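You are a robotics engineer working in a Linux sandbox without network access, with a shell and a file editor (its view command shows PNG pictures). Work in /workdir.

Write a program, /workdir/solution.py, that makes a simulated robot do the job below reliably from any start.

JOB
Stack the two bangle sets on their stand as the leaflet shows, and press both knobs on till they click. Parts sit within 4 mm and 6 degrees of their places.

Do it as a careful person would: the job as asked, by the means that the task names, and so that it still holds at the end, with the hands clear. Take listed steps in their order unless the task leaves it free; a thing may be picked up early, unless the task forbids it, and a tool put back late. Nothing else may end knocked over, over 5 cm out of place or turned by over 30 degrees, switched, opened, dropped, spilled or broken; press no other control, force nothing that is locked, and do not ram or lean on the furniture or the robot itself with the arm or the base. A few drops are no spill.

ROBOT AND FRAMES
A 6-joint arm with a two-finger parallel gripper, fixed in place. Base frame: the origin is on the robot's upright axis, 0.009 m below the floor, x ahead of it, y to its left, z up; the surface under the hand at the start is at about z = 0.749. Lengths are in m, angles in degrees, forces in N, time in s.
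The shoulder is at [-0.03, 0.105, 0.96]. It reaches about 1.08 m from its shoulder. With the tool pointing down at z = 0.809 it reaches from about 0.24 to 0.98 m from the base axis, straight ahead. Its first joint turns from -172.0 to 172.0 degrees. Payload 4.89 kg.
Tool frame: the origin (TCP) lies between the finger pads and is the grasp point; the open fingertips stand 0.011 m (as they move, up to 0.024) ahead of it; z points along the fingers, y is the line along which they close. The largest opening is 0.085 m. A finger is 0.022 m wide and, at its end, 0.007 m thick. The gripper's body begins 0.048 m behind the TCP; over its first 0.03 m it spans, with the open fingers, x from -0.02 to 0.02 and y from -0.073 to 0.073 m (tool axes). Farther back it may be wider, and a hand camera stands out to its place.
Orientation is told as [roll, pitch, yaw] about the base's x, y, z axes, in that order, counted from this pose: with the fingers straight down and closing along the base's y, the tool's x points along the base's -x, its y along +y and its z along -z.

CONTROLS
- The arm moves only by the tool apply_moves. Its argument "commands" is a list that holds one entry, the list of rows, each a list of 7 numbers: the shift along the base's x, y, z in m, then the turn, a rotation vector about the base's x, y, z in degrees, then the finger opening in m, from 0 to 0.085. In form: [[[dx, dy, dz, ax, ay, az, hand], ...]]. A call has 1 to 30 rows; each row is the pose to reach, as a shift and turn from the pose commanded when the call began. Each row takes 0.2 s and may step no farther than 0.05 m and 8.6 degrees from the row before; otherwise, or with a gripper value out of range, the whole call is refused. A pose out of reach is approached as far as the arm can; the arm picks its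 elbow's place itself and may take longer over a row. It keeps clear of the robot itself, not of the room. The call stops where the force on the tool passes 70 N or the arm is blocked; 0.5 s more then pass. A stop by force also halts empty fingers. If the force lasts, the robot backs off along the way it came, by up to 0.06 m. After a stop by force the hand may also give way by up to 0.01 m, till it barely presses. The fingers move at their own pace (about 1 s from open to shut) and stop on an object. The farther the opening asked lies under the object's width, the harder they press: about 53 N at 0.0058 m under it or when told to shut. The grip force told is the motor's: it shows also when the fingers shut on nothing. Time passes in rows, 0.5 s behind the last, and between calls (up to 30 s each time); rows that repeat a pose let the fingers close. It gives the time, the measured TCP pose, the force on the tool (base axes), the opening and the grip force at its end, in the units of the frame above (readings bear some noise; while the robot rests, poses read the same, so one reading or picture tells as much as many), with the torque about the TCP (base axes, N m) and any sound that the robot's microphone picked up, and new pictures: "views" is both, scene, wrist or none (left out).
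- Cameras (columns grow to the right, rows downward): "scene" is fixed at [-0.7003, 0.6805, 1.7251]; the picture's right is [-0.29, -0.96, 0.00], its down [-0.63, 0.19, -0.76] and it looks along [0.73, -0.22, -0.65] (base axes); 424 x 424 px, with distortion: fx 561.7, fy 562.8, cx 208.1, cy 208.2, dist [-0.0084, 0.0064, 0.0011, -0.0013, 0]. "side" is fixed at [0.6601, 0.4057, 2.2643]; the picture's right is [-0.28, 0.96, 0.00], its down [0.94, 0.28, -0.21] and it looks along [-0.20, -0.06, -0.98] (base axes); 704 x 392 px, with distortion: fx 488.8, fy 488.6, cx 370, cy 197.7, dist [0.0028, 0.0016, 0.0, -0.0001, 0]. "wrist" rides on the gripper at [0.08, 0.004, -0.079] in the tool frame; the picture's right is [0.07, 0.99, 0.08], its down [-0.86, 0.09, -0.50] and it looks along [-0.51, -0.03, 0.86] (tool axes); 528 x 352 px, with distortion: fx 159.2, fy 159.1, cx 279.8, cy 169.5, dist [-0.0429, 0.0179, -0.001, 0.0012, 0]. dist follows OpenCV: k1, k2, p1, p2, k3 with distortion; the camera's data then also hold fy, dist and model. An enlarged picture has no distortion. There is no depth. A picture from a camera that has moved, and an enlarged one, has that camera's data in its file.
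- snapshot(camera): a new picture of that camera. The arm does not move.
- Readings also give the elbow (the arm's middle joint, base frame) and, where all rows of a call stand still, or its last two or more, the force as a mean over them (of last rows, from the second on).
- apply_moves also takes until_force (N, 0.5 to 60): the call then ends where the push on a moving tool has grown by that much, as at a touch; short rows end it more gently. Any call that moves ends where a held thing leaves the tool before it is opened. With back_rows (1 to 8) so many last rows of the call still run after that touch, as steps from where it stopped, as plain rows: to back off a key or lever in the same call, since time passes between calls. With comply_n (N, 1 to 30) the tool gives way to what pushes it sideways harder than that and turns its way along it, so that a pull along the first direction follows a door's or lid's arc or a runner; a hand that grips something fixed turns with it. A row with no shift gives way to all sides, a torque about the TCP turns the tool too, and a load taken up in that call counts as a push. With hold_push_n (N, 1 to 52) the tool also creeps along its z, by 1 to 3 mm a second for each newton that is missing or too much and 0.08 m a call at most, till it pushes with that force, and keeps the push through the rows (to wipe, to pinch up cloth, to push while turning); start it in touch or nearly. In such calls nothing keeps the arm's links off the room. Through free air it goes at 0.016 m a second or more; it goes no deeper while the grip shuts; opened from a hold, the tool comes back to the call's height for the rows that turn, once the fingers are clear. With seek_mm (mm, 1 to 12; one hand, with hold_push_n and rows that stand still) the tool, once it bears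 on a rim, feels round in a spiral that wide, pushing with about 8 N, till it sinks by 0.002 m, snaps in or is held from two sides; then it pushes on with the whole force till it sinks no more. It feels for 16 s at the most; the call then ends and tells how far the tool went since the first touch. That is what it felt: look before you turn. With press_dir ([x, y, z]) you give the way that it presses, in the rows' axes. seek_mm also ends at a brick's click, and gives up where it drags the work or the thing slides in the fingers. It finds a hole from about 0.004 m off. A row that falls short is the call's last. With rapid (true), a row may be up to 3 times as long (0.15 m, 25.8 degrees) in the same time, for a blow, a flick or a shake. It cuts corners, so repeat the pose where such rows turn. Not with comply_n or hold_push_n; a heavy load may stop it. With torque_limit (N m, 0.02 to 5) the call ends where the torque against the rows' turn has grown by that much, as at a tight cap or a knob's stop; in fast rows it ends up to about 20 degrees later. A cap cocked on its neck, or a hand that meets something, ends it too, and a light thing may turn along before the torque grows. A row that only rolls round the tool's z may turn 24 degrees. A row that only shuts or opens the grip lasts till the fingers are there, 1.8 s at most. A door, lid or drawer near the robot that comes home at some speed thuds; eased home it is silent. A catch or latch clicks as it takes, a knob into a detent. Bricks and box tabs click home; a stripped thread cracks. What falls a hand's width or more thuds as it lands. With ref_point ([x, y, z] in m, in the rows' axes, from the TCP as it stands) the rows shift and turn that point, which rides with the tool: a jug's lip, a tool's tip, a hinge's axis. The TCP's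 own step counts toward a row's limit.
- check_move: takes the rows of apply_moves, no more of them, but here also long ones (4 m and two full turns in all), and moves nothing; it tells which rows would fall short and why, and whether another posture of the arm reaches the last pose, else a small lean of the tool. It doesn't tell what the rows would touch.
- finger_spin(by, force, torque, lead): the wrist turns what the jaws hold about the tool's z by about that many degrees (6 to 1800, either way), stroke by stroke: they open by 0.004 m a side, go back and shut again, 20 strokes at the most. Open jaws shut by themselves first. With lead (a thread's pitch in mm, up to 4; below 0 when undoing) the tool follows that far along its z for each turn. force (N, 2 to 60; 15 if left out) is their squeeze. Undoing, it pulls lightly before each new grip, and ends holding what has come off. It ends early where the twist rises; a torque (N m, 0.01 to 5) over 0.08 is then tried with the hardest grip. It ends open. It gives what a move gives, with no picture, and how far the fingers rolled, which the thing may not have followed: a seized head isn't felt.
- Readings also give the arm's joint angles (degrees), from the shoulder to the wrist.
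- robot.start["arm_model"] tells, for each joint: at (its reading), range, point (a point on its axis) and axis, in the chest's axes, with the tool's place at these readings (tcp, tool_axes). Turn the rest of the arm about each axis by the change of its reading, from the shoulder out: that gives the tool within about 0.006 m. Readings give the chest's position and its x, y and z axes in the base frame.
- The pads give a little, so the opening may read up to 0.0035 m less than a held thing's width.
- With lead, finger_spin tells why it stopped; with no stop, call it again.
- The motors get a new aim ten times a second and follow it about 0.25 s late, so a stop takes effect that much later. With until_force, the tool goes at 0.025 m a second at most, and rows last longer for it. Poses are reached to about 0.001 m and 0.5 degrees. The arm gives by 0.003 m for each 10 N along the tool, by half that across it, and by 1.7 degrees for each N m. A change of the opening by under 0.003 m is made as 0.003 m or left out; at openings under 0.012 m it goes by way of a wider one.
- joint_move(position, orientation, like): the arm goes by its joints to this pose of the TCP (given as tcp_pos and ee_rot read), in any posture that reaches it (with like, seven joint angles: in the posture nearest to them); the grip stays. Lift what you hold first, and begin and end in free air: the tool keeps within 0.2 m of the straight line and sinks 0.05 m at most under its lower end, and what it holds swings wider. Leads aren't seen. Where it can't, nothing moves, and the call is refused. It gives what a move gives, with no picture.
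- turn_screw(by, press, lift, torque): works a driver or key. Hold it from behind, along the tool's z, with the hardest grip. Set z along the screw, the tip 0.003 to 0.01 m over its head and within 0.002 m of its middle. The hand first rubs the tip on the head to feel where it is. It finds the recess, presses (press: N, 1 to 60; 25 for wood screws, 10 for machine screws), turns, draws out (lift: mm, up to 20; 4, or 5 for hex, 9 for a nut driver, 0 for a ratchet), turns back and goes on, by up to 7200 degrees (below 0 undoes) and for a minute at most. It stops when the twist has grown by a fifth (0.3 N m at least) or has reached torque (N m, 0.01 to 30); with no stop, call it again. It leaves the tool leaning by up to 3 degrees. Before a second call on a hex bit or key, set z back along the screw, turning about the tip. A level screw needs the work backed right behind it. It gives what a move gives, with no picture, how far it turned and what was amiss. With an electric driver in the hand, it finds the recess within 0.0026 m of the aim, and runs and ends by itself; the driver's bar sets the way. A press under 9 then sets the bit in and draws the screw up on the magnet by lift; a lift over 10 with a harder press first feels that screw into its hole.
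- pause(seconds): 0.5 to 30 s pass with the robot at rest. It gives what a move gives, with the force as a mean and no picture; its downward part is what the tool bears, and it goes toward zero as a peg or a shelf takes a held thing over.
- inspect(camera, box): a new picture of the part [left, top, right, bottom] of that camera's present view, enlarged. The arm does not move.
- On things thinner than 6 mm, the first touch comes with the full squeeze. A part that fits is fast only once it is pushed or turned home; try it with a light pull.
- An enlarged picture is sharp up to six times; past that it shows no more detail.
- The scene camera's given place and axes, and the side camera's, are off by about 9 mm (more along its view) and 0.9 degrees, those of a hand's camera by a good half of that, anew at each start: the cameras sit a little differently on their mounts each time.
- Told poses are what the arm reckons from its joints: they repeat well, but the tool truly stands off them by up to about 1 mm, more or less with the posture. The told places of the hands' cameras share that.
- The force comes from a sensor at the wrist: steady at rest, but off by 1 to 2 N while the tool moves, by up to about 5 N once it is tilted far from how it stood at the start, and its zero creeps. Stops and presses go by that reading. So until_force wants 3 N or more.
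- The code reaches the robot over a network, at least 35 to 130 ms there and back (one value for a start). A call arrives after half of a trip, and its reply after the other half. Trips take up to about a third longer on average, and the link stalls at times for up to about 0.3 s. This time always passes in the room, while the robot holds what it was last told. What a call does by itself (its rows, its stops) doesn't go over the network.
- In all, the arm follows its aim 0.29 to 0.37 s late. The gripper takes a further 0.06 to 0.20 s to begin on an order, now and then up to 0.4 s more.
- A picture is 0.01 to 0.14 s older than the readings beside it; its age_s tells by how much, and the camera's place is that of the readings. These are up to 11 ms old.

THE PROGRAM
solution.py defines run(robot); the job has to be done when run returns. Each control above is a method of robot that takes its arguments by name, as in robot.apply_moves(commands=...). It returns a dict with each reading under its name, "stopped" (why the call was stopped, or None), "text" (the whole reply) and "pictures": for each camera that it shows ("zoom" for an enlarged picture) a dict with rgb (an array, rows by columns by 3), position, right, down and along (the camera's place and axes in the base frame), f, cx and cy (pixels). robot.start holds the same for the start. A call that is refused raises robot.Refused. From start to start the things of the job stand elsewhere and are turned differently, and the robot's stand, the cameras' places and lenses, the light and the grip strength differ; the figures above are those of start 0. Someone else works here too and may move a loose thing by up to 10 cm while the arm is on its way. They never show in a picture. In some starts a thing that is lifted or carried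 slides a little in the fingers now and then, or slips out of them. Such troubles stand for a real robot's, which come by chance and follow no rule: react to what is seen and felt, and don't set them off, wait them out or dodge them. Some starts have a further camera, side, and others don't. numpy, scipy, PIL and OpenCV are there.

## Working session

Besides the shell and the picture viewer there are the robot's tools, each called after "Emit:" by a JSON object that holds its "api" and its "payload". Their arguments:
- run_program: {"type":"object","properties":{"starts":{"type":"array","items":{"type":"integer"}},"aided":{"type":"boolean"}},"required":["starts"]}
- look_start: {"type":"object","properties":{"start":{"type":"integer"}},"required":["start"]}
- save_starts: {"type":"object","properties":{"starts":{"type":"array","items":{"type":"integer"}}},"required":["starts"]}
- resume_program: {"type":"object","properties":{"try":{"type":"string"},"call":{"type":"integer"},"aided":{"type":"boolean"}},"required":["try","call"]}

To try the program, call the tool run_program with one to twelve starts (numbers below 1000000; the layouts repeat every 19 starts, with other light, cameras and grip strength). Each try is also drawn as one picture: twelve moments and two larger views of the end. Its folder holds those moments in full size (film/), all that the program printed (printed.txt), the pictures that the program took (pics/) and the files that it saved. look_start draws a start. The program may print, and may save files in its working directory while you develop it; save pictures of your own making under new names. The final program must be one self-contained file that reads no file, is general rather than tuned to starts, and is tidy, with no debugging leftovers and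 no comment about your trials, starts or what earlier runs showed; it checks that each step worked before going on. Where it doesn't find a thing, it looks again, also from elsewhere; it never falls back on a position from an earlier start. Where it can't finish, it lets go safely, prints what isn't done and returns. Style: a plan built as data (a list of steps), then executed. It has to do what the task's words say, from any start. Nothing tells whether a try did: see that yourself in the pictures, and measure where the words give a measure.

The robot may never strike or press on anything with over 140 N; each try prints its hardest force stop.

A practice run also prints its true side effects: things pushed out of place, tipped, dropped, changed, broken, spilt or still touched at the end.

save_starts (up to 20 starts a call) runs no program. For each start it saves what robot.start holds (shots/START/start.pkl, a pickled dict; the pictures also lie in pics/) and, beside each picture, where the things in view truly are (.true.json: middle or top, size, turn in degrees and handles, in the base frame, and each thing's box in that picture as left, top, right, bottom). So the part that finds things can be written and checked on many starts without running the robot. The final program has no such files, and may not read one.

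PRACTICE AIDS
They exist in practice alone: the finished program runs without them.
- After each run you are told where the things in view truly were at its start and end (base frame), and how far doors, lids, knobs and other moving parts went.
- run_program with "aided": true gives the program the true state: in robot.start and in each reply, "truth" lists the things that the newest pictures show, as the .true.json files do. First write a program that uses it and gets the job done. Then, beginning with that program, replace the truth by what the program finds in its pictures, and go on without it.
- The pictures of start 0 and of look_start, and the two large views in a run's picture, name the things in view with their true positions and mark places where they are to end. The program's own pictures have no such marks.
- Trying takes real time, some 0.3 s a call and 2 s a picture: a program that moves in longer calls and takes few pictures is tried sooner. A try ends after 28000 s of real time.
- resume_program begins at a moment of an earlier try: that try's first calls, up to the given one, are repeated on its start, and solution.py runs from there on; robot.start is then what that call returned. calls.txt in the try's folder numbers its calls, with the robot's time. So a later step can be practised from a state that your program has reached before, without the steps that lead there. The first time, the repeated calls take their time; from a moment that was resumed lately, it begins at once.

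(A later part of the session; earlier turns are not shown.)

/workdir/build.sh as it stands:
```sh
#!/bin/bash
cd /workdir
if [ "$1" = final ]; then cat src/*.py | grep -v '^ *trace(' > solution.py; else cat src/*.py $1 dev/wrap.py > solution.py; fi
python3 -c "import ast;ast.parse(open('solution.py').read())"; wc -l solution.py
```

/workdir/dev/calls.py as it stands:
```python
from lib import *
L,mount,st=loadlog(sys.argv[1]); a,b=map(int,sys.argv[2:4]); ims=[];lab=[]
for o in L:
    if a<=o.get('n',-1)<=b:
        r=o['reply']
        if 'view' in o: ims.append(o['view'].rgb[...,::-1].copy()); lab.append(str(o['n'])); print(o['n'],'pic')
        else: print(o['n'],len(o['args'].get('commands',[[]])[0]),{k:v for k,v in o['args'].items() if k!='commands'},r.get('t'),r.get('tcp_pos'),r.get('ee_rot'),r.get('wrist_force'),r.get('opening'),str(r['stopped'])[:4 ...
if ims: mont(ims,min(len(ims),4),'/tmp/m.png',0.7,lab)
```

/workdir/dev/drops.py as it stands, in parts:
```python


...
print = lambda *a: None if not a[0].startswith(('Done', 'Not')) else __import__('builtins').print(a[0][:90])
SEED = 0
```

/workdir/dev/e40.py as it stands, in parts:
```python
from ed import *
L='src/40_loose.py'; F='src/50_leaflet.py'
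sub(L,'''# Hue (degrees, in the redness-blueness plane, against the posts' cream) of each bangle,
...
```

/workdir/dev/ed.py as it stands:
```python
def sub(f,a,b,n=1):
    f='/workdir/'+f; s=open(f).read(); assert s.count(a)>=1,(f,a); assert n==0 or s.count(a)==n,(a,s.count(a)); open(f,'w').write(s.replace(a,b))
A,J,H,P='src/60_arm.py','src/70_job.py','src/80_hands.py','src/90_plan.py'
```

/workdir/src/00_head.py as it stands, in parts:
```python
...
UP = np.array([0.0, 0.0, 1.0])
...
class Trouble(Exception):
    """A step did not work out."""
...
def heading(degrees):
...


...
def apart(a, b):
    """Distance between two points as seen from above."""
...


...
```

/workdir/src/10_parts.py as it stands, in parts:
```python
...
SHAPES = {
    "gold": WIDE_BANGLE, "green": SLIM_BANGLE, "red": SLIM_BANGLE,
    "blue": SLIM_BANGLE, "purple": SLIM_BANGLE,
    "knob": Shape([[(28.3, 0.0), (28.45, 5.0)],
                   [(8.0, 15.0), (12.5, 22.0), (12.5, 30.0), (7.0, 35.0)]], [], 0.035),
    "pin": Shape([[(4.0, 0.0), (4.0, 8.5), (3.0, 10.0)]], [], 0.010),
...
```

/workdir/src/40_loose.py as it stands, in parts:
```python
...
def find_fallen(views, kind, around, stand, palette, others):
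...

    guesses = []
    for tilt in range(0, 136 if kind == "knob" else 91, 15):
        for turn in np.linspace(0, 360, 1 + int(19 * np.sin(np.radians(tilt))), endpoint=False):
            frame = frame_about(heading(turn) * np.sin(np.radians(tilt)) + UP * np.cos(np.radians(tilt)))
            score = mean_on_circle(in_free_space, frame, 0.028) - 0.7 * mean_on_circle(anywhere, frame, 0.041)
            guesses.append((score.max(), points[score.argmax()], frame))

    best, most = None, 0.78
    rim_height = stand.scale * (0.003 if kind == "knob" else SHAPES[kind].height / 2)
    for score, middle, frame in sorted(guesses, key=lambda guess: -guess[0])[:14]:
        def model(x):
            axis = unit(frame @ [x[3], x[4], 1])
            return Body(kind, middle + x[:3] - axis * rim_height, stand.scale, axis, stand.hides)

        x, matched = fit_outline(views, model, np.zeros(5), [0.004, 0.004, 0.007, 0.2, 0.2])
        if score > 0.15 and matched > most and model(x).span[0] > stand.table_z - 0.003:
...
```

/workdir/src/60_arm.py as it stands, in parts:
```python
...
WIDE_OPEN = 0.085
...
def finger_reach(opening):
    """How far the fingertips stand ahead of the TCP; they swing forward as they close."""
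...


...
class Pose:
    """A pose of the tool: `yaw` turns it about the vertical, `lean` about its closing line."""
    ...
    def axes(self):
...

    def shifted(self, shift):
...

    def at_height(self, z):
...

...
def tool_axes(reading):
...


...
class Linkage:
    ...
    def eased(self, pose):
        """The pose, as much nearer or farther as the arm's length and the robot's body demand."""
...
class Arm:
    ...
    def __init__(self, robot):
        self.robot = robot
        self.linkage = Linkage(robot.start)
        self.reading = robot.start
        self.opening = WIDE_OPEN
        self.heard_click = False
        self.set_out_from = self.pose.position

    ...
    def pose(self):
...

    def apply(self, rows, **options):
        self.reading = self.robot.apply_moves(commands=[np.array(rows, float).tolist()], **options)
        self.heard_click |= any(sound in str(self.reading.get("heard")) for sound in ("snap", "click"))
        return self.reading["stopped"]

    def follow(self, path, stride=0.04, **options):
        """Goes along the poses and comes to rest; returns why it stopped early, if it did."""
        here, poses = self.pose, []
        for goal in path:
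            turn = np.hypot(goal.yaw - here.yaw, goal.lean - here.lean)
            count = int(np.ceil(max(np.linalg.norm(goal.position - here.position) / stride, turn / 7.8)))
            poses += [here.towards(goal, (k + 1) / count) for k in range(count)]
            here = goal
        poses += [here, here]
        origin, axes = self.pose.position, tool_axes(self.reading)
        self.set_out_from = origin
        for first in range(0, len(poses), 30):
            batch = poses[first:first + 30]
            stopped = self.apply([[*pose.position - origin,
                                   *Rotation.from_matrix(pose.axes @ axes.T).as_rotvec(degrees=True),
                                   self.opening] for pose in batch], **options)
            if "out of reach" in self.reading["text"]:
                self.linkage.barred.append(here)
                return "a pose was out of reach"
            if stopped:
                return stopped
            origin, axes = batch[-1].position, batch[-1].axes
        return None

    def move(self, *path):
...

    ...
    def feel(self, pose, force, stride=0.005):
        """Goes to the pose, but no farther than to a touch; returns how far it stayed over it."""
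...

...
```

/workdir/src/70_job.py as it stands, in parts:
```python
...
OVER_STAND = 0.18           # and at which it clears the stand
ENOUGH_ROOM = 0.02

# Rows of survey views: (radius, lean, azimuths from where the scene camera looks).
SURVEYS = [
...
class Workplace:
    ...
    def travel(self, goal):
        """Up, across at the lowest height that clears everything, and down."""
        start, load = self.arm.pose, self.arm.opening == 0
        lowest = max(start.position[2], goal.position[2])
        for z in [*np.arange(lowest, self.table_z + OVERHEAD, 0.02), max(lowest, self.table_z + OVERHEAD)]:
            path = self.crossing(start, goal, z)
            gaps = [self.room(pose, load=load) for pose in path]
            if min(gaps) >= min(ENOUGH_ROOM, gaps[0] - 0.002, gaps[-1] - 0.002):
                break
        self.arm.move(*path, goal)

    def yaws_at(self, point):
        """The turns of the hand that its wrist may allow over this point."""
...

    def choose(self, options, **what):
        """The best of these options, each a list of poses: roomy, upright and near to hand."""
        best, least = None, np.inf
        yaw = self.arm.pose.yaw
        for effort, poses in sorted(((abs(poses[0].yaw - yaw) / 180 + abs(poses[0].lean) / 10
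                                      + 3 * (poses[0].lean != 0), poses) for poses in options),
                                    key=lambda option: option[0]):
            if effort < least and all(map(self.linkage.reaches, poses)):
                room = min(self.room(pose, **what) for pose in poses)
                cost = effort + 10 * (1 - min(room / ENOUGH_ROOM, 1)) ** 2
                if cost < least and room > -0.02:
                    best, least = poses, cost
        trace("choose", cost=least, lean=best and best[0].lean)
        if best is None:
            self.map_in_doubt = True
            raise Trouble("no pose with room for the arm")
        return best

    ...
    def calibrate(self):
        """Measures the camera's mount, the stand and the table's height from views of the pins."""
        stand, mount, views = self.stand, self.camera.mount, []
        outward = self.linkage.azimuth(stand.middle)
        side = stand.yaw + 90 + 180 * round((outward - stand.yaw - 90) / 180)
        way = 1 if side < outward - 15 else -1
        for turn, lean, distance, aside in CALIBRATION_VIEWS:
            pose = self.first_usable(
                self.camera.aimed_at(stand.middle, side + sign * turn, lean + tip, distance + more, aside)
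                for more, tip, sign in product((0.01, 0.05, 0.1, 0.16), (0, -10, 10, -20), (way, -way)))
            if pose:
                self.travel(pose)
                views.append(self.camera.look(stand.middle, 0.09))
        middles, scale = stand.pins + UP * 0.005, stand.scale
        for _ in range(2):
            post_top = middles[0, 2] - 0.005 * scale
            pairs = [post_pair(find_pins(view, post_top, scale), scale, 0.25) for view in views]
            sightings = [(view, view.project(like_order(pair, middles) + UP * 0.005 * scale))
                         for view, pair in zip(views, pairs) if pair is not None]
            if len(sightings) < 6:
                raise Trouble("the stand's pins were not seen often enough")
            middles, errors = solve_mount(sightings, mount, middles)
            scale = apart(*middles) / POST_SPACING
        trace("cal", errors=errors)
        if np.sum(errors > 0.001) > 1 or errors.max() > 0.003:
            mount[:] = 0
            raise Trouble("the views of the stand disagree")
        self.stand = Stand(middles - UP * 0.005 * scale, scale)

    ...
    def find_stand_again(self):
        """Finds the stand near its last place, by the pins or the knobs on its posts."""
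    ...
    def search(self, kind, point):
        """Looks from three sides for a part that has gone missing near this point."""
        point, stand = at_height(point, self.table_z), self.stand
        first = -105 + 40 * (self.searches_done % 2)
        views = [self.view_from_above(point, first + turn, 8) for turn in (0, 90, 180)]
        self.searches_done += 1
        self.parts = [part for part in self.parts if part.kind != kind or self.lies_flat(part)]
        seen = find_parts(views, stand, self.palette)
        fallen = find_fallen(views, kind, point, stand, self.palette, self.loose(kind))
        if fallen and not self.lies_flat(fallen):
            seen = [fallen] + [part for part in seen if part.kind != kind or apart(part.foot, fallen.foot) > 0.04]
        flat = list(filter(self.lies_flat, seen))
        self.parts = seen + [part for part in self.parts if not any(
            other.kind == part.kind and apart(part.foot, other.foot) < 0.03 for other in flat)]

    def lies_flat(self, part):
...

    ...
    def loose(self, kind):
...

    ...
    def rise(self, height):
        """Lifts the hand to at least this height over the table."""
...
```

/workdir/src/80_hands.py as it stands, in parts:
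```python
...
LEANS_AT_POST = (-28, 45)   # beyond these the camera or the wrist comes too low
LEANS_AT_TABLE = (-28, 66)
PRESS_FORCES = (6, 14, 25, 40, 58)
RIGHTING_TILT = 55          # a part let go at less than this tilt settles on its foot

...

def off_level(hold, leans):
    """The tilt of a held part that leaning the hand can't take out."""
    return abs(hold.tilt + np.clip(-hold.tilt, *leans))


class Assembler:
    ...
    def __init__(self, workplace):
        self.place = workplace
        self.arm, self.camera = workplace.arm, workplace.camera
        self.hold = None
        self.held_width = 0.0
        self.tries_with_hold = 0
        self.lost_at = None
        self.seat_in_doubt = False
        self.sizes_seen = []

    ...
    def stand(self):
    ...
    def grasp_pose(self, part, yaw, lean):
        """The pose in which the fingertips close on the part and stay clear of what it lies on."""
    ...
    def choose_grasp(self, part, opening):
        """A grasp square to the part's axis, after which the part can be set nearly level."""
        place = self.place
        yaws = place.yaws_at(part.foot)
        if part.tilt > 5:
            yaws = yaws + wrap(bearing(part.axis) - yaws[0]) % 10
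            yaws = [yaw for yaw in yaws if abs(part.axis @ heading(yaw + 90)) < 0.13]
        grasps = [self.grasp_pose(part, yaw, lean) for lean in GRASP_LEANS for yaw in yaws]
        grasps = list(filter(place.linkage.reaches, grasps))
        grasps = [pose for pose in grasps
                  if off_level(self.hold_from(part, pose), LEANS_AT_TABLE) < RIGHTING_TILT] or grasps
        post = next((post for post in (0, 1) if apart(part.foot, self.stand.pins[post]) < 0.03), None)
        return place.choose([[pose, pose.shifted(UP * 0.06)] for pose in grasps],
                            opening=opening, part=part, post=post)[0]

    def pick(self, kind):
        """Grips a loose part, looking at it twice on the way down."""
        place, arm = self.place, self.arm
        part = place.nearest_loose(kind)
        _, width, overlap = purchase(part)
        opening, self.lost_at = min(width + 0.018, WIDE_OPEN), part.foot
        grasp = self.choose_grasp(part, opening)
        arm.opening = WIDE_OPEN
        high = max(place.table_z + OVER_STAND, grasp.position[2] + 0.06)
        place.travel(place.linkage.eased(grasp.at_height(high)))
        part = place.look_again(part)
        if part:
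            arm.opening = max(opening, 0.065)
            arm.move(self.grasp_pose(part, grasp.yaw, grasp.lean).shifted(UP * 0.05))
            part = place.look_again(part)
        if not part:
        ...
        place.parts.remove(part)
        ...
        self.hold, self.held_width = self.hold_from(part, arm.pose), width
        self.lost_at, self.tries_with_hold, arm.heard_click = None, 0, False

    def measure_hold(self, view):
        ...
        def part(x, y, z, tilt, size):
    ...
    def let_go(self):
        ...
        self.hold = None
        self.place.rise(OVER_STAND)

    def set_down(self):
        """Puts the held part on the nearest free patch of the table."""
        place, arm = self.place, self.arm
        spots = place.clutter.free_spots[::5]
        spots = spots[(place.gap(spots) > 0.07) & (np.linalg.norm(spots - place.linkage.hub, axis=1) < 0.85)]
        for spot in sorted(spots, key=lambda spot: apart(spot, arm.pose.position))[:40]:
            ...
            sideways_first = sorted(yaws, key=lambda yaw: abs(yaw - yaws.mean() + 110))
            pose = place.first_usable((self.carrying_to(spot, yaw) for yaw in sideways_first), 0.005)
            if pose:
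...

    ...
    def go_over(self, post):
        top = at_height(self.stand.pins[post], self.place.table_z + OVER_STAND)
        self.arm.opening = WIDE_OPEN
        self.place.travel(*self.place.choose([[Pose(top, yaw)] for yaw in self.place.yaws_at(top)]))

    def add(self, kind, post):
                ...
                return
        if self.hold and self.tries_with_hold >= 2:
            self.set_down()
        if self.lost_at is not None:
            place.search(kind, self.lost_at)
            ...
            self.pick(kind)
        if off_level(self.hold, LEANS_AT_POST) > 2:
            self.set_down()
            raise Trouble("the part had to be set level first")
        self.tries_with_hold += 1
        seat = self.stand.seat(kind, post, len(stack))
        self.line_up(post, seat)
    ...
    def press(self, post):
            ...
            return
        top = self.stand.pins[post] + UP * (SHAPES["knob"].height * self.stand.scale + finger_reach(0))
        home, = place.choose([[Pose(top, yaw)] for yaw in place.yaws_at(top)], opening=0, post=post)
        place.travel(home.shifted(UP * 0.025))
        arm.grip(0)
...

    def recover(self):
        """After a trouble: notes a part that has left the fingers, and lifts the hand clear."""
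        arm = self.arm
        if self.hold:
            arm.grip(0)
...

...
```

View /tmp/m.png

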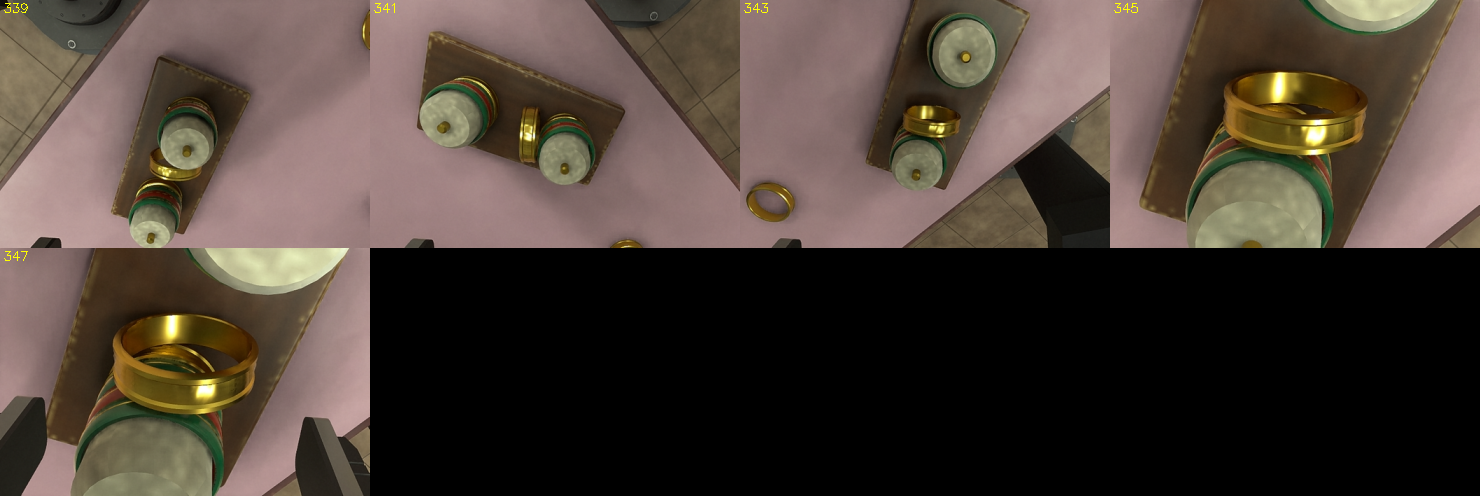

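```bash
cd /workdir/dev && python3 - <<'E'
from ed import *
sub(J,'''            if min(gaps) >= min(ENOUGH_ROOM, gaps[0] - 0.002, gaps[-1] - 0.002):''','''            if min(gaps) >= np.clip(min(gaps[0], gaps[-1]) - 0.002, LEAST_ROOM, ENOUGH_ROOM):''')
sub(J,'ENOUGH_ROOM = 0.02\n','ENOUGH_ROOM = 0.02\nLEAST_ROOM = 0.005\n')
sub(H,'for yaw in sideways_first), 0.005)','for yaw in sideways_first), LEAST_ROOM)')
sub(H,'''            if pose:
                place.travel(pose.shifted(UP * 0.05))''','''            if pose:
                place.rise(OVER_STAND)
                place.travel(pose.shifted(UP * 0.05))''')
sub(H,'''        top = at_height(self.stand.pins[post], self.place.table_z + OVER_STAND)
        self.arm.opening = WIDE_OPEN
        self.place.travel(*self.place.choose([[Pose(top, yaw)] for yaw in self.place.yaws_at(top)]))
''','''        place = self.place
        top = at_height(self.stand.pins[post], place.table_z + OVER_STAND)
        self.arm.opening = WIDE_OPEN
        place.travel(*place.choose([[place.linkage.eased(Pose(top, yaw))] for yaw in place.yaws_at(top)]))
''')
sub(H,'''        top = self.stand.pins[post] + UP * (SHAPES["knob"].height * self.stand.scale + finger_reach(0))
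        home, = place.choose([[Pose(top, yaw)] for yaw in place.yaws_at(top)], opening=0, post=post)
''','''        top = self.stand.pins[post] + UP * SHAPES["knob"].height * self.stand.scale
        poses = [Pose(top, yaw, lean) for yaw, lean in product(place.yaws_at(top), PRESS_LEANS)]
        home, = place.choose([[pose.shifted(-finger_reach(0) * pose.axes[:, 2])] for pose in poses],
                             opening=0, post=post)
''')
sub(H,'PRESS_FORCES =','PRESS_LEANS = (0, 6, -6, 12, -12)\nPRESS_FORCES =')
sub(A,'''        self.heard_click = False
''','''        self.heard_click = self.bumped = False
''')
sub(A,'''        return self.reading["stopped"]

''','''        self.bumped |= "passed its limit" in str(self.reading["stopped"])
        return self.reading["stopped"]

    def straighten(self):
        """Takes out any sideways tilt that a push has left the hand with."""
        turn = Rotation.from_matrix(self.pose.axes @ tool_axes(self.reading).T).as_rotvec(degrees=True)
        count = round(np.linalg.norm(turn) / 4)
        if count:
            self.apply([[0, 0, 0.003 * row, *turn * row / count, self.opening] for row in range(1, count + 1)])

''')
sub(A,'''        here, poses = self.pose, []
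''','''        self.straighten()
        here, poses = self.pose, []
''')
sub(H,'''        """After a trouble: notes a part that has left the fingers, and lifts the hand clear."""
        arm = self.arm
''','''        """After a trouble: notes a part that has left the fingers, lifts the hand, looks after a bump."""
        place, arm = self.place, self.arm
''')
sub(H,'''        self.place.rise(OVER_STAND)
        if not self.hold:
            arm.opening = WIDE_OPEN
''','''        place.rise(OVER_STAND)
        if not self.hold:
            arm.opening = WIDE_OPEN
        if arm.bumped and place.layers:
            arm.bumped, place.map_in_doubt = False, True
            place.find_stand_again()
''')
E
cd .. && ./build.sh dev/drops.py; grep -h "stopped in" runs/0*/trace.txt | sed 's/.*stopped in row [0-9]*: //; s/[0-9]* N/N/; s/heard=.*//' | sort | uniq -c
```

```text
1662 solution.py
      4 it sank and bears again, or is held from two sides; the commanded pose is now the measured one
      9 it sank and bears again, or is held from two sides; the commanded pose is now the measured one 
    116 the force on the tool changed by as much as was asked; the commanded pose now lies on the row's line, as far along as the tool got 
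      2 the force on the tool passed its limit at N (the readings are from after the stop); the commanded pose is now the measured one
      2 the force on the tool passed its limit at N (the readings are from after the stop); the commanded pose is now the measured one 
     11 the held thing left the tool; the commanded pose is now the measured one
     11 the held thing left the tool; the commanded pose is now the measured one 
```

Emit:
{"api": "run_program", "payload": {"starts": [75,57,64,69], "aided": true}}

```text
start 75: the program ran to its end; ended at 861 s after 488 calls; force stops 0; side effects: none; picture: runs/027_start75/film.png
truly, at the start (base frame, m): bangle stand middle [0.373, 0.252, 0.793], turned 145.0 degrees; gold bangle middle [0.278, 0.531, 0.743], turned -85.0 degrees; gold bangle middle [0.46, 0.493, 0.743], turned 44.0 degrees; green bangle middle [0.656, 0.473, 0.742], turned 129.0 degrees; green bangle middle [0.866, 0.127, 0.742], turned -25.0 degrees; red bangle middle [0.414, 0.758, 0.742], turned -89.0 degrees; red bangle middle [0.61, 0.331, 0.742], turned 25.0 degrees; green bangle middle [0.251, 0.67, 0.742], turned -139.0 degrees; green bangle middle [0.714, 0.27, 0.742], turned 40.0 degrees; gold bangle middle [0.426, 0.08, 0.743], turned -73.0 degrees; gold bangle middle [0.613, 0.209, 0.743], turned -107.0 degrees; stand knob middle [0.415, 0.59, 0.753], turned 102.0 degrees; stand knob middle [0.799, -0.027, 0.753], turned 57.0 degrees; purple bangle middle [0.534, 0.555, 0.742], turned 104.0 degrees; toilet roll middle [0.585, 0.021, 0.784], turned 151.0 degrees
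truly, at the end (base frame, m): bangle stand middle [0.373, 0.252, 0.793], turned 145.0 degrees; gold bangle middle [0.421, 0.219, 0.826], turned -79.0 degrees; gold bangle middle [0.326, 0.286, 0.826], turned -125.0 degrees; green bangle middle [0.421, 0.22, 0.784], turned 2.0 degrees; green bangle middle [0.42, 0.218, 0.811], turned -32.0 degrees; red bangle middle [0.42, 0.218, 0.797], turned -92.0 degrees; red bangle middle [0.325, 0.286, 0.797], turned 24.0 degrees; green bangle middle [0.325, 0.287, 0.811], turned -165.0 degrees; green bangle middle [0.326, 0.287, 0.784], turned 36.0 degrees; gold bangle middle [0.327, 0.285, 0.768], turned -77.0 degrees; gold bangle middle [0.42, 0.22, 0.768], turned -122.0 degrees; stand knob middle [0.326, 0.286, 0.859], turned 51.0 degrees; stand knob middle [0.42, 0.219, 0.859], turned 60.0 degrees; toilet roll middle [0.585, 0.021, 0.784], turned 151.0 degrees
Done: gold, green, red, green, gold and both knobs.

start 57: the program ran to its end; ended at 710 s after 415 calls; force stops 0; side effects: none; picture: runs/027_start57/film.png
truly, at the start (base frame, m): bangle stand middle [0.246, 0.369, 0.801], turned 37.0 degrees; gold bangle middle [0.542, 0.351, 0.756], turned 38.0 degrees; gold bangle middle [0.483, 0.437, 0.756], turned -144.0 degrees; green bangle middle [0.345, 0.286, 0.755], turned 171.0 degrees; green bangle middle [0.101, 0.474, 0.755], turned -167.0 degrees; red bangle middle [0.616, 0.121, 0.755], turned -89.0 degrees; red bangle middle [0.1, 0.639, 0.755], turned -9.0 degrees; green bangle middle [0.281, 0.533, 0.755], turned 161.0 degrees; green bangle middle [0.588, -0.064, 0.755], turned 167.0 degrees; gold bangle middle [0.322, 0.101, 0.756], turned 44.0 degrees; gold bangle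 middle [0.511, 0.156, 0.756], turned 169.0 degrees; stand knob middle [0.423, 0.352, 0.765], turned -146.0 degrees; stand knob middle [0.828, 0.129, 0.765], turned -180.0 degrees; leaflet middle [0.673, 0.591, 0.878], turned -55.0 degrees; blue bangle middle [0.688, 0.237, 0.755], turned 116.0 degrees; purple bangle middle [0.338, 0.661, 0.755], turned 142.0 degrees
truly, at the end (base frame, m): bangle stand middle [0.246, 0.369, 0.801], turned 37.0 degrees; gold bangle middle [0.205, 0.337, 0.831], turned 15.0 degrees; gold bangle middle [0.203, 0.338, 0.779], turned -138.0 degrees; green bangle middle [0.203, 0.338, 0.793], turned -116.0 degrees; green bangle middle [0.203, 0.337, 0.818], turned -171.0 degrees; red bangle middle [0.288, 0.401, 0.805], turned -85.0 degrees; red bangle middle [0.203, 0.337, 0.805], turned -7.0 degrees; green bangle middle [0.288, 0.401, 0.793], turned 160.0 degrees; green bangle middle [0.288, 0.401, 0.818], turned 167.0 degrees; gold bangle middle [0.289, 0.402, 0.779], turned 38.0 degrees; gold bangle middle [0.287, 0.401, 0.831], turned 170.0 degrees; stand knob middle [0.204, 0.337, 0.861], turned -123.0 degrees; stand knob middle [0.288, 0.401, 0.861], turned 52.0 degrees
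Done: gold, green, red, green, gold and both knobs.

start 64: the program ran to its end; ended at 660 s after 376 calls; force stops 0; side effects: none; picture: runs/027_start64/film.png
truly, at the start (base frame, m): bangle stand middle [0.245, 0.403, 0.802], turned -110.0 degrees; gold bangle middle [0.285, 0.653, 0.755], turned 41.0 degrees; gold bangle middle [0.529, 0.293, 0.755], turned -35.0 degrees; green bangle middle [0.493, 0.377, 0.753], turned 19.0 degrees; green bangle middle [0.071, 0.435, 0.753], turned 174.0 degrees; red bangle middle [-0.063, 0.496, 0.753], turned -111.0 degrees; red bangle middle [0.388, 0.482, 0.753], turned -135.0 degrees; green bangle middle [0.402, 0.156, 0.753], turned -132.0 degrees; green bangle middle [0.311, 0.548, 0.753], turned -5.0 degrees; gold bangle middle [0.173, 0.622, 0.755], turned 18.0 degrees; gold bangle middle [0.065, 0.714, 0.755], turned 93.0 degrees; stand knob middle [-0.073, 0.685, 0.764], turned -61.0 degrees; stand knob middle [0.661, 0.258, 0.764], turned -109.0 degrees
truly, at the end (base frame, m): bangle stand middle [0.245, 0.403, 0.802], turned -110.0 degrees; gold bangle middle [0.265, 0.455, 0.779], turned 127.0 degrees; gold bangle middle [0.529, 0.293, 0.755], turned -35.0 degrees; green bangle middle [0.493, 0.377, 0.753], turned 19.0 degrees; green bangle middle [0.352, 0.514, 0.76], turned 174.0 degrees; red bangle middle [-0.063, 0.496, 0.753], turned -111.0 degrees; red bangle middle [0.388, 0.482, 0.753], turned -135.0 degrees; green bangle middle [0.402, 0.156, 0.753], turned -132.0 degrees; green bangle middle [0.226, 0.35, 0.794], turned 51.0 degrees; gold bangle middle [0.227, 0.35, 0.779], turned -13.0 degrees; gold bangle middle [0.065, 0.714, 0.755], turned 93.0 degrees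; stand knob middle [-0.073, 0.685, 0.764], turned -61.0 degrees; stand knob middle [0.661, 0.258, 0.764], turned -109.0 degrees; leaflet middle [0.521, 0.789, 0.874], turned -50.0 degrees; blue bangle middle [0.57, 0.439, 0.753], turned 104.0 degrees
Not done: put a green bangle on post 2 as layer 2; put a red bangle on post 1 as layer 3;

start 69: the program ran to its end; ended at 774 s after 462 calls; force stops 0; side effects: none; picture: runs/027_start69/film.png
truly, at the start (base frame, m): bangle stand middle [0.379, 0.304, 0.797], turned -141.0 degrees; gold bangle middle [0.623, 0.311, 0.753], turned -123.0 degrees; gold bangle middle [0.471, 0.655, 0.753], turned 28.0 degrees; green bangle middle [0.726, -0.058, 0.751], turned -43.0 degrees; green bangle middle [0.491, 0.21, 0.751], turned 106.0 degrees; red bangle middle [0.522, 0.089, 0.751], turned -168.0 degrees; red bangle middle [0.18, 0.471, 0.751], turned 63.0 degrees; green bangle middle [0.672, 0.111, 0.751], turned 73.0 degrees; green bangle middle [0.422, 0.507, 0.751], turned -18.0 degrees; gold bangle middle [0.588, -0.074, 0.753], turned -58.0 degrees; gold bangle middle [0.657, -0.002, 0.753], turned -172.0 degrees; stand knob middle [0.257, 0.58, 0.762], turned -151.0 degrees; stand knob middle [0.786, 0.122, 0.762], turned -45.0 degrees; blue bangle middle [0.673, 0.181, 0.751], turned 147.0 degrees; leaflet middle [0.831, 0.434, 0.872], turned -67.0 degrees; face wash tube middle [0.439, -0.016, 0.839], turned 178.0 degrees
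truly, at the end (base frame, m): bangle stand middle [0.361, 0.292, 0.797], turned -141.0 degrees; gold bangle middle [0.321, 0.26, 0.775], turned -126.0 degrees; gold bangle middle [0.401, 0.324, 0.775], turned 28.0 degrees; green bangle middle [0.4, 0.324, 0.812], turned -39.0 degrees; green bangle middle [0.322, 0.26, 0.789], turned 111.0 degrees; red bangle middle [0.322, 0.26, 0.8], turned -168.0 degrees; red bangle middle [0.4, 0.324, 0.8], turned 61.0 degrees; green bangle middle [0.322, 0.26, 0.812], turned 70.0 degrees; green bangle middle [0.4, 0.325, 0.789], turned -22.0 degrees; gold bangle middle [0.401, 0.324, 0.826], turned -58.0 degrees; gold bangle middle [0.322, 0.259, 0.826], turned 12.0 degrees; stand knob middle [0.321, 0.26, 0.855], turned 92.0 degrees; stand knob middle [0.401, 0.324, 0.855], turned 15.0 degrees
Done: gold, green, red, green, gold and both knobs.
```

```bash
cd /workdir && tail -n 75 runs/027_start64/trace.txt | grep -v icon | cut -c1-170 | head -50; echo; grep -n -B12 -A2 "stand was no" runs/027_start69/trace.txt | cut -c1-170
```

```text
[123] fallen kind=gold score=0.87957865 most=0.995 foot=[0.3516 0.5638 0.0298] tilt=89.8005
[123] choose cost=0.1193 lean=0
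[125] again d=[-0.0002 -0.0003] matched=0.925
[127] again d=[-0.0002 -0.    ] matched=0.9895
[138] TROUBLE step=put a gold bangle on post 2 as layer 1 why=the part had to be set level first
[144] fallen kind=gold score=0.92924523 most=0.9755 foot=[0.409  0.6019 0.0004] tilt=1.247
[144] choose cost=0.0228 lean=0
[153] choose cost=3.0198 lean=-0.1
[155] pin d=[[-0.0002 -0.0005  0.    ]]
[155] hold hold=[-0.0002  0.      0.0227  0.1   ] dx=0.0003 y=0.0 size=1.0025 matched=0.9896
[160] down short=-0.0006
[163] sits tint=[ 0.1932 -0.5899]
[163] choose cost=1.3211 lean=0
[176] DROP kind=green q=[0.2145 0.3687 0.8487]
[176] TROUBLE step=put a green bangle on post 1 as layer 2 why=drop
[182] choose cost=0.0056 lean=0.0
[184] sits tint=[ 0.2107 -0.3997]
[190] fallen kind=green score=0.92995167 most=0.9785 foot=[ 0.1271  0.4767 -0.0001] tilt=0.6163
[190] choose cost=0.1307 lean=0
[199] choose cost=3.1295 lean=0.1
[201] pin d=[[ 0.     -0.0002  0.    ]]
[201] hold hold=[-0.0006  0.      0.0218 -0.1   ] dx=-0.0001 y=0.0001 size=1.0019 matched=1.0
[206] down short=0.0003
[209] sits tint=[-0.5979 -0.3858]
[209] choose cost=0.0203 lean=0
[219] !! t=369.7 None heard=thud op=0.07 p=[0.349, 0.4963, 0.8929] []
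[220] DROP kind=green q=[0.3491 0.4962 0.747 ]
[220] TROUBLE step=put a green bangle on post 2 as layer 2 why=drop
[225] choose cost=0.0269 lean=0.0
[227] sits tint=[ 0.2244 -0.7658]
[233] fallen kind=green score=0.904428 most=0.9663 foot=[0.3538 0.5136 0.008 ] tilt=15.15
[233] choose cost=18.4622 lean=0
[235] again d=[ 0.     -0.0002] matched=0.9688
[237] again d=[-0.0001 -0.0002] matched=0.981
[242] TROUBLE step=put a green bangle on post 2 as layer 2 why=the part was not gripped
[249] fallen kind=green score=0.80782354 most=0.9385 foot=[0.3537 0.5135 0.0081] tilt=15.2073
[249] choose cost=18.2854 lean=0
[251] again d=[ 0.0002 -0.    ] matched=0.9626
[253] again d=[-0.0002 -0.0003] matched=0.9807
[258] TROUBLE step=put a green bangle on post 2 as layer 2 why=the part was not gripped
[266] fallen kind=green score=0.82173014 most=0.9662 foot=[0.3535 0.5133 0.0086] tilt=15.1724
[266] choose cost=19.7215 lean=0
[268] again d=[ 0.0005 -0.0002] matched=0.9663
[270] again d=[0.0002 0.    ] matched=0.9786
[275] TROUBLE step=put a green bangle on post 2 as layer 2 why=the part was not gripped
[282] fallen kind=green score=0.7975167 most=0.9444 foot=[0.3536 0.5135 0.0083] tilt=15.1656
[282] choose cost=18.2012 lean=0
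[284] again d=[ 0.0001 -0.0002] matched=0.9605
[286] again d=[ 0.0003 -0.0002] matched=1.0
[291] TROUBLE step=put a green bangle on post 2 as layer 2 why=the part was not gripped

97-[327] again d=[ 0.0013 -0.0026] matched=0.7484
98-[329] again d=[ 0.0042 -0.001 ] matched=0.6226
99-[332] TROUBLE step=set a knob on post 1 why=the part was not gripped
100-[339] fallen kind=knob score=0.54706085 most=0.792 foot=[0.3804 0.2916 0.0405] tilt=111.8902
101-[339] choose cost=11.5491 lean=0
102-[342] again d=[ 0.0012 -0.0037] matched=0.425
103-[344] again d=[-0.0017 -0.0024] matched=0.4533
104-[350] TROUBLE step=set a knob on post 1 why=the part was not gripped
105-[357] fallen kind=knob score=0.5751506 most=0.78 foot=None tilt=None
106-[357] choose cost=4.3412 lean=12
107-[366] choose cost=4.2459 lean=12.3
108-[368] pin d=[]
109:[370] TROUBLE step=set a knob on post 1 why=the stand was no longer in its place
110-[371] choose cost=4.2302 lean=12.3
111-[373] pin d=[[-0.0001 -0.0012  0.    ]]
```

```bash
cd /workdir && python3 dev/calls.py 027_start64 229 243 | cut -c1-130 | tail -8; cp /tmp/m.png /tmp/m1.png; python3 dev/calls.py 027_start69 321 351 | cut -c1-130 | grep -v pic | tail -14; python3 -c "
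import cv2,numpy as np
a,b=cv2.imread('/tmp/m1.png'),cv2.imread('/tmp/m.png'); cv2.imwrite('/tmp/m.png',np.vstack([a[:248],b[:496]]))"; sed -n 92,135p runs/027_start69/trace.txt | cut -c1-150 | grep -v "press\|choose"
```

```text
236 5 {} 404.6 [0.353, 0.5147, 0.8257] [-0.1, 0.3, 158.1] [0.1, 0.0, 0.2] 0.078 None 
237 pic
238 3 {} 405.9 [0.3518, 0.5142, 0.8153] [0.3, -0.3, 158.1] [-0.4, 0.0, -0.8] 0.078 None 
239 3 {} 407.2 [0.3529, 0.5143, 0.8151] [-0.1, 0.3, 157.7] [-0.8, 0.0, -0.3] 0.078 None 
240 3 {} 408.5 [0.353, 0.5142, 0.8152] [-0.2, -0.2, 158.1] [-0.9, 0.7, -0.7] 0.078 None 
241 10 {'until_force': 5} 410.8 [0.3522, 0.5145, 0.7846] [0.4, -0.4, 158.1] [-0.7, 0.3, 1.0] 0.078 stopped in row 9: the force on 
242 2 {} 411.8 [0.3521, 0.5145, 0.7846] [0.3, -0.3, 158.2] [-0.9, 0.5, 1.0] 0.078 None 
243 6 {} 413.7 [0.3518, 0.5143, 0.9268] [-0.1, -0.3, 158.2] [-1.2, -0.2, -0.6] 0.078 None 
333 4 {} 540.5 [0.3586, 0.2916, 0.9253] [-0.2, -20.3, 95.1] [-0.9, -0.7, 1.1] 0.0709 None 
334 27 {} 546.6 [0.3414, 0.3208, 1.0173] [-0.2, -8.0, -59.1] [-0.6, -0.2, 0.4] 0.085 None 
336 15 {} 550.3 [0.3323, 0.289, 1.0181] [0.2, -8.0, 30.7] [0.0, -0.3, 0.6] 0.085 None 
338 16 {} 554.2 [0.3637, 0.2811, 1.0181] [0.0, -8.0, 120.8] [-0.9, -0.1, 1.0] 0.085 None 
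340 30 {} 563.8 [0.379, 0.2921, 1.0182] [0.2, -0.5, -101.9] [-0.5, -0.2, 0.0] 0.085 None 
341 8 {} 566.0 [0.381, 0.2932, 0.925] [0.0, 0.0, -125.1] [-0.2, -0.2, 0.4] 0.0853 None 
343 4 {} 567.6 [0.3824, 0.2898, 0.8452] [0.0, 0.0, -125.1] [-0.4, -0.5, 1.0] 0.0713 None 
345 3 {} 568.9 [0.3819, 0.2867, 0.8359] [0.0, 0.0, -125.1] [-0.4, -0.2, 0.9] 0.0713 None 
346 3 {} 570.2 [0.3807, 0.287, 0.8351] [0.0, 0.0, -125.1] [-0.5, -0.8, 1.1] 0.0713 None 
347 3 {} 571.4 [0.3809, 0.2881, 0.8347] [0.0, 0.0, -125.1] [0.0, -0.6, 0.8] 0.0713 None 
348 10 {'until_force': 5} 574.0 [0.381, 0.2871, 0.7961] [0.0, 0.0, -125.1] [-0.1, -0.4, 0.2] 0.0713 None 
349 2 {} 575.9 [0.3809, 0.2871, 0.7961] [0.0, 0.0, -125.1] [0.1, 0.0, 0.1] 0.0 None 
350 2 {} 577.9 [0.3809, 0.2871, 0.7961] [0.0, 0.0, -125.1] [0.0, -0.3, 0.3] 0.0716 None 
351 6 {} 579.8 [0.3808, 0.287, 0.9255] [0.0, 0.0, -125.1] [-0.3, -0.2, -0.3] 0.0716 None 
[311] again d=[0.0017 0.0002] matched=0.7642
[313] again d=[-0.0018 -0.0026] matched=0.7824
[318] TROUBLE step=set a knob on post 1 why=the part was not gripped
[325] fallen kind=knob score=0.64570165 most=0.7891 foot=[0.3521 0.3006 0.0823] tilt=135.0677
[327] again d=[ 0.0013 -0.0026] matched=0.7484
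[329] again d=[ 0.0042 -0.001 ] matched=0.6226
[332] TROUBLE step=set a knob on post 1 why=the part was not gripped
[339] fallen kind=knob score=0.54706085 most=0.792 foot=[0.3804 0.2916 0.0405] tilt=111.8902
[342] again d=[ 0.0012 -0.0037] matched=0.425
[344] again d=[-0.0017 -0.0024] matched=0.4533
[350] TROUBLE step=set a knob on post 1 why=the part was not gripped
[357] fallen kind=knob score=0.5751506 most=0.78 foot=None tilt=None
[368] pin d=[]
[370] TROUBLE step=set a knob on post 1 why=the stand was no longer in its place
[373] pin d=[[-0.0001 -0.0012  0.    ]]
[373] hold hold=[ -0.0058   0.       0.0357 -12.3   ] dx=0.0007 y=-0.0004 size=1.0011 matched=1.0
[378] down short=0.0005
[381] sits tint=[ 0.2779 -0.1157]
[387] !! t=640.0 stopped in row 9: the force on the tool changed by as much as was asked; the commanded pose now lies on the row's line, as far along 
[399] !! t=661.3 None heard=thud op=0.0331 p=[0.4445, 0.3713, 0.8926] []
[400] DROP kind=knob q=[0.4446 0.3719 0.8382]
[400] TROUBLE step=set a knob on post 2 why=drop
[407] sits tint=[ 0.0036 -0.0108]
[413] fallen kind=knob score=0.97660124 most=0.9574 foot=[0.4682 0.4186 0.0275] tilt=128.6738
[416] again d=[-0.0002  0.    ] matched=0.7781
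[418] again d=[-0.0006  0.0005] matched=0.8244
[428] TROUBLE step=set a knob on post 2 why=the part had to be set level first
[434] fallen kind=knob score=0.7661831 most=0.9762 foot=[0.4877 0.4328 0.0009] tilt=0.2005
[445] pin d=[[ 0.0003 -0.0005  0.    ]]
[445] hold hold=[-0.0002  0.      0.0343 -0.1   ] dx=0.0002 y=-0.0003 size=0.9959 matched=1.0
[450] down short=0.0003
[453] sits tint=[ 0.2658 -0.0954]
```

View /tmp/m.png

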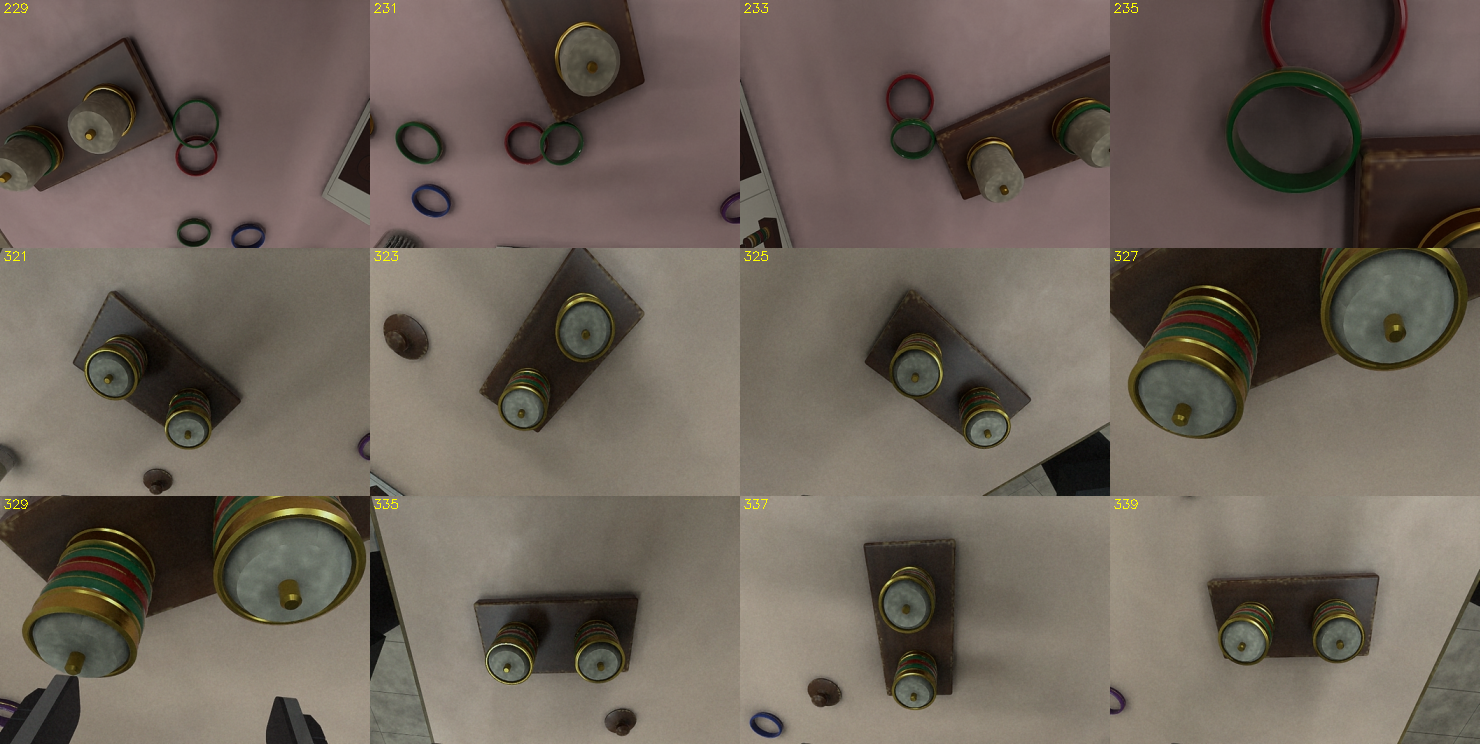

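```bash
cd /workdir && sed -n 84,93p runs/027_start69/trace.txt | cut -c1-150; python3 dev/calls.py 027_start69 304 318 | cut -c1-130 | tail -5; grep -h "fallen kind=knob" runs/0*/trace.txt | grep -v None | sed 's/.*score=//; s/most=//; s/foot=.*\]//' | awk '{printf "%.2f/%.2f/%s ", $1,$2,substr($3,6,3)}'; echo; grep -h "fallen kind=[gr]" runs/0*/trace.txt | grep -v None | sed 's/.*score=//; s/most=//; s/foot=.*\]//' | awk '$2<0.9{printf "%.2f/%.2f/%s ", $1,$2,substr($3,6,3)}'; echo; grep -h "again d" runs/0*/trace.txt | sed 's/.*d=\[//; s/\] matched=/ /' | awk '$3<0.85{printf "%.1f/%.2f ", 1000*sqrt($1*$1+$2*$2),$3}'
```

```text
[284] sits tint=[ 0.1996 -0.6604]
[284] choose cost=0.0035 lean=0
[296] DROP kind=knob q=[0.3514 0.2719 0.8382]
[296] TROUBLE step=set a knob on post 1 why=drop
[301] choose cost=0.0031 lean=0.0
[303] sits tint=[-0.0045 -0.0106]
[309] fallen kind=knob score=0.63181055 most=0.7928 foot=[0.3666 0.3254 0.0507] tilt=96.7138
[309] choose cost=36.8358 lean=20
[311] again d=[0.0017 0.0002] matched=0.7642
[313] again d=[-0.0018 -0.0026] matched=0.7824
314 3 {} 507.2 [0.367, 0.3261, 0.8513] [-1.6, 20.2, 127.0] [1.6, 1.6, 15.3] 0.0724 None 
315 3 {} 508.5 [0.3641, 0.3231, 0.8424] [0.6, 20.0, 127.3] [2.6, 1.5, 5.7] 0.0734 None 
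316 3 {} 509.7 [0.3651, 0.3236, 0.8435] [0.9, 19.9, 127.4] [-2.6, 0.2, 2.4] 0.0727 None 
317 10 {'until_force': 5} 510.8 [0.3654, 0.3238, 0.8427] [0.0, 20.0, 127.2] [-1.3, -1.2, 2.3] 0.0727 stopped in row 3: the force o
318 2 {} 511.9 [0.3655, 0.3238, 0.8426] [0.0, 20.1, 127.1] [-0.6, -1.9, 2.8] 0.0727 None 
0.91/0.98/15. 1.00/0.95/45. 1.00/0.94/45. 0.99/0.94/45. 0.98/0.92/46. 0.99/0.93/45. 0.99/0.94/46. 0.99/0.93/46. 1.00/0.67/87. 0.99/0.58/102 0.85/0.97/0.4 0.96/0.93/129 0.99/0.98/0.1 1.00/0.93/3.3 0.96/0.96/0.3 0.98/1.00/129 0.85/0.90/0.5 0.98/0.97/129 0.97/0.96/0.3 0.94/1.00/128 0.93/0.97/0.2 0.99/0.74/84. 0.99/0.74/55. 0.80/0.98/0.6 0.91/0.99/19. 0.90/0.99/129 0.80/0.96/0.2 0.84/0.82/7.2 0.92/0.98/18. 0.97/0.93/127 0.97/0.97/0.2 0.95/0.97/13. 0.80/0.89/14. 0.79/0.91/0.7 0.92/0.94/22. 0.87/0.93/27. 0.63/0.79/96. 0.65/0.79/135 0.55/0.79/111 0.98/0.96/128 0.77/0.98/0.2 0.91/0.99/0.4 
0.88/0.85/1.1 0.99/0.87/0.9 0.81/0.90/1.7 0.93/0.86/22. 
0.4/0.78 0.7/0.69 1.0/0.68 0.7/0.61 0.6/0.73 0.5/0.68 0.7/0.73 0.9/0.79 1.2/0.75 2.6/0.73 1.4/0.68 1.2/0.59 1.0/0.75 1.9/0.47 0.5/0.48 1.8/0.38 0.1/0.71 0.9/0.53 2.2/0.52 0.6/0.81 0.8/0.66 0.9/0.62 0.2/0.82 0.4/0.78 0.3/0.71 0.9/0.80 0.9/0.81 1.7/0.76 3.2/0.78 2.9/0.75 4.3/0.62 3.9/0.42 2.9/0.45 0.2/0.78 0.8/0.82 
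```

View /tmp/m.png

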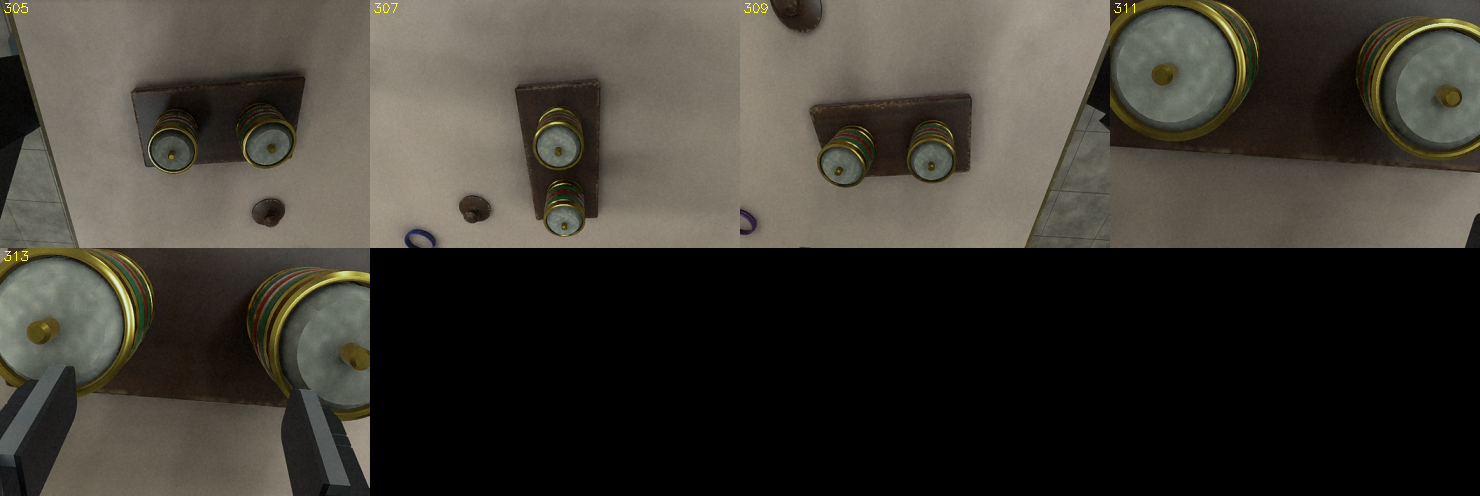

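```bash
cd /workdir/dev && python3 - <<'E'
from ed import *
L='src/40_loose.py'
sub(L,'best, most = None, 0.78','best, most = None, 0.82')
sub(J,'''        if fallen and not self.lies_flat(fallen):
            seen = [fallen] + [part for part in seen if part.kind != kind or apart(part.foot, fallen.foot) > 0.04]
''','''        new = [part for part in seen if part.kind == kind
               and all(apart(part.foot, known.foot) > 0.02 for known in self.loose(kind))]
        if fallen and not self.lies_flat(fallen) and all(apart(part.foot, fallen.foot) < 0.04 for part in new):
            seen = [fallen] + [part for part in seen if part not in new]
''')
sub(J,'''    def choose(self, options, **what):
        """The best of these options, each a list of poses: roomy, upright and near to hand."""
        best, least = None, np.inf
        yaw = self.arm.pose.yaw
        for effort, poses in sorted(((abs(poses[0].yaw - yaw) / 180 + abs(poses[0].lean) / 10
                                      + 3 * (poses[0].lean != 0), poses) for poses in options),
                                    key=lambda option: option[0]):
            if effort < least and all(map(self.linkage.reaches, poses)):
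                room = min(self.room(pose, **what) for pose in poses)
                cost = effort + 10''','''    def choose(self, options, drawback=lambda pose: 0, **what):
        """The best of these options, each a list of poses: roomy, upright and near to hand."""
        best, least, yaw = None, np.inf, self.arm.pose.yaw

        def effort(poses):
            pose = poses[0]
            return abs(pose.yaw - yaw) / 180 + abs(pose.lean) / 10 + 3 * (pose.lean != 0) + drawback(pose)

        for poses in sorted(options, key=effort):
            if effort(poses) < least and all(map(self.linkage.reaches, poses)):
                room = min(self.room(pose, **what) for pose in poses)
                cost = effort(poses) + 10''')
sub(H,'''RIGHTING_TILT =''','''SQUARE = 0.13               # the fingers themselves straighten a part gripped with less skew
RIGHTING_TILT =''')
sub(H,'''def off_level(''','''def skew(part, yaw):
    """Sine of the angle by which fingers at this yaw close off square to the part's axis."""
    return abs(part.axis @ heading(yaw + 90))


def off_level(''')
sub(H,'''"""A grasp square to the part's axis, after which the part can be set nearly level."""''','''"""A grasp, square to the part's axis if there is room, after which it can be set nearly level."""''')
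sub(H,'if abs(part.axis @ heading(yaw + 90)) < 0.13]','if skew(part, yaw) < 3 * SQUARE]')
sub(H,'''for pose in grasps],
                            opening=''','''for pose in grasps],
                            lambda pose: (skew(part, pose.yaw) > SQUARE) * (6 + 10 * skew(part, pose.yaw)),
                            opening=''')
sub(H,'self.tries_with_hold = 0\n','self.tries_left = 0         # with the present hold\n')
sub(H,'''        self.lost_at, self.tries_with_hold, arm.heard_click = None, 0, False
''','''        self.tries_left = 2 if skew(part, grasp.yaw) <= SQUARE else 0
        self.lost_at, arm.heard_click = None, False
''')
sub(H,'''        if self.hold and self.tries_with_hold >= 2:
            self.set_down()
''','')
sub(H,'''        if off_level(self.hold, LEANS_AT_POST) > 2:
            self.set_down()
            raise Trouble("the part had to be set level first")
        self.tries_with_hold += 1
''','''        if not self.tries_left or off_level(self.hold, LEANS_AT_POST) > 2:
            self.set_down()
            raise Trouble("the part had to be set down for a better grip")
        self.tries_left -= 1
''')
sub(H,'''            arm.move(self.grasp_pose(part, grasp.yaw, grasp.lean).shifted(UP * 0.05))
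''','''            if arm.feel(self.grasp_pose(part, grasp.yaw, grasp.lean).shifted(UP * 0.045), 6) > 0.004:
                raise Trouble("something was in the hand's way")
''')
E
cd .. && sed -i 's/^SEED = 0/SEED = 0/' dev/drops.py && ./build.sh dev/drops.py
```

```text
1673 solution.py
```

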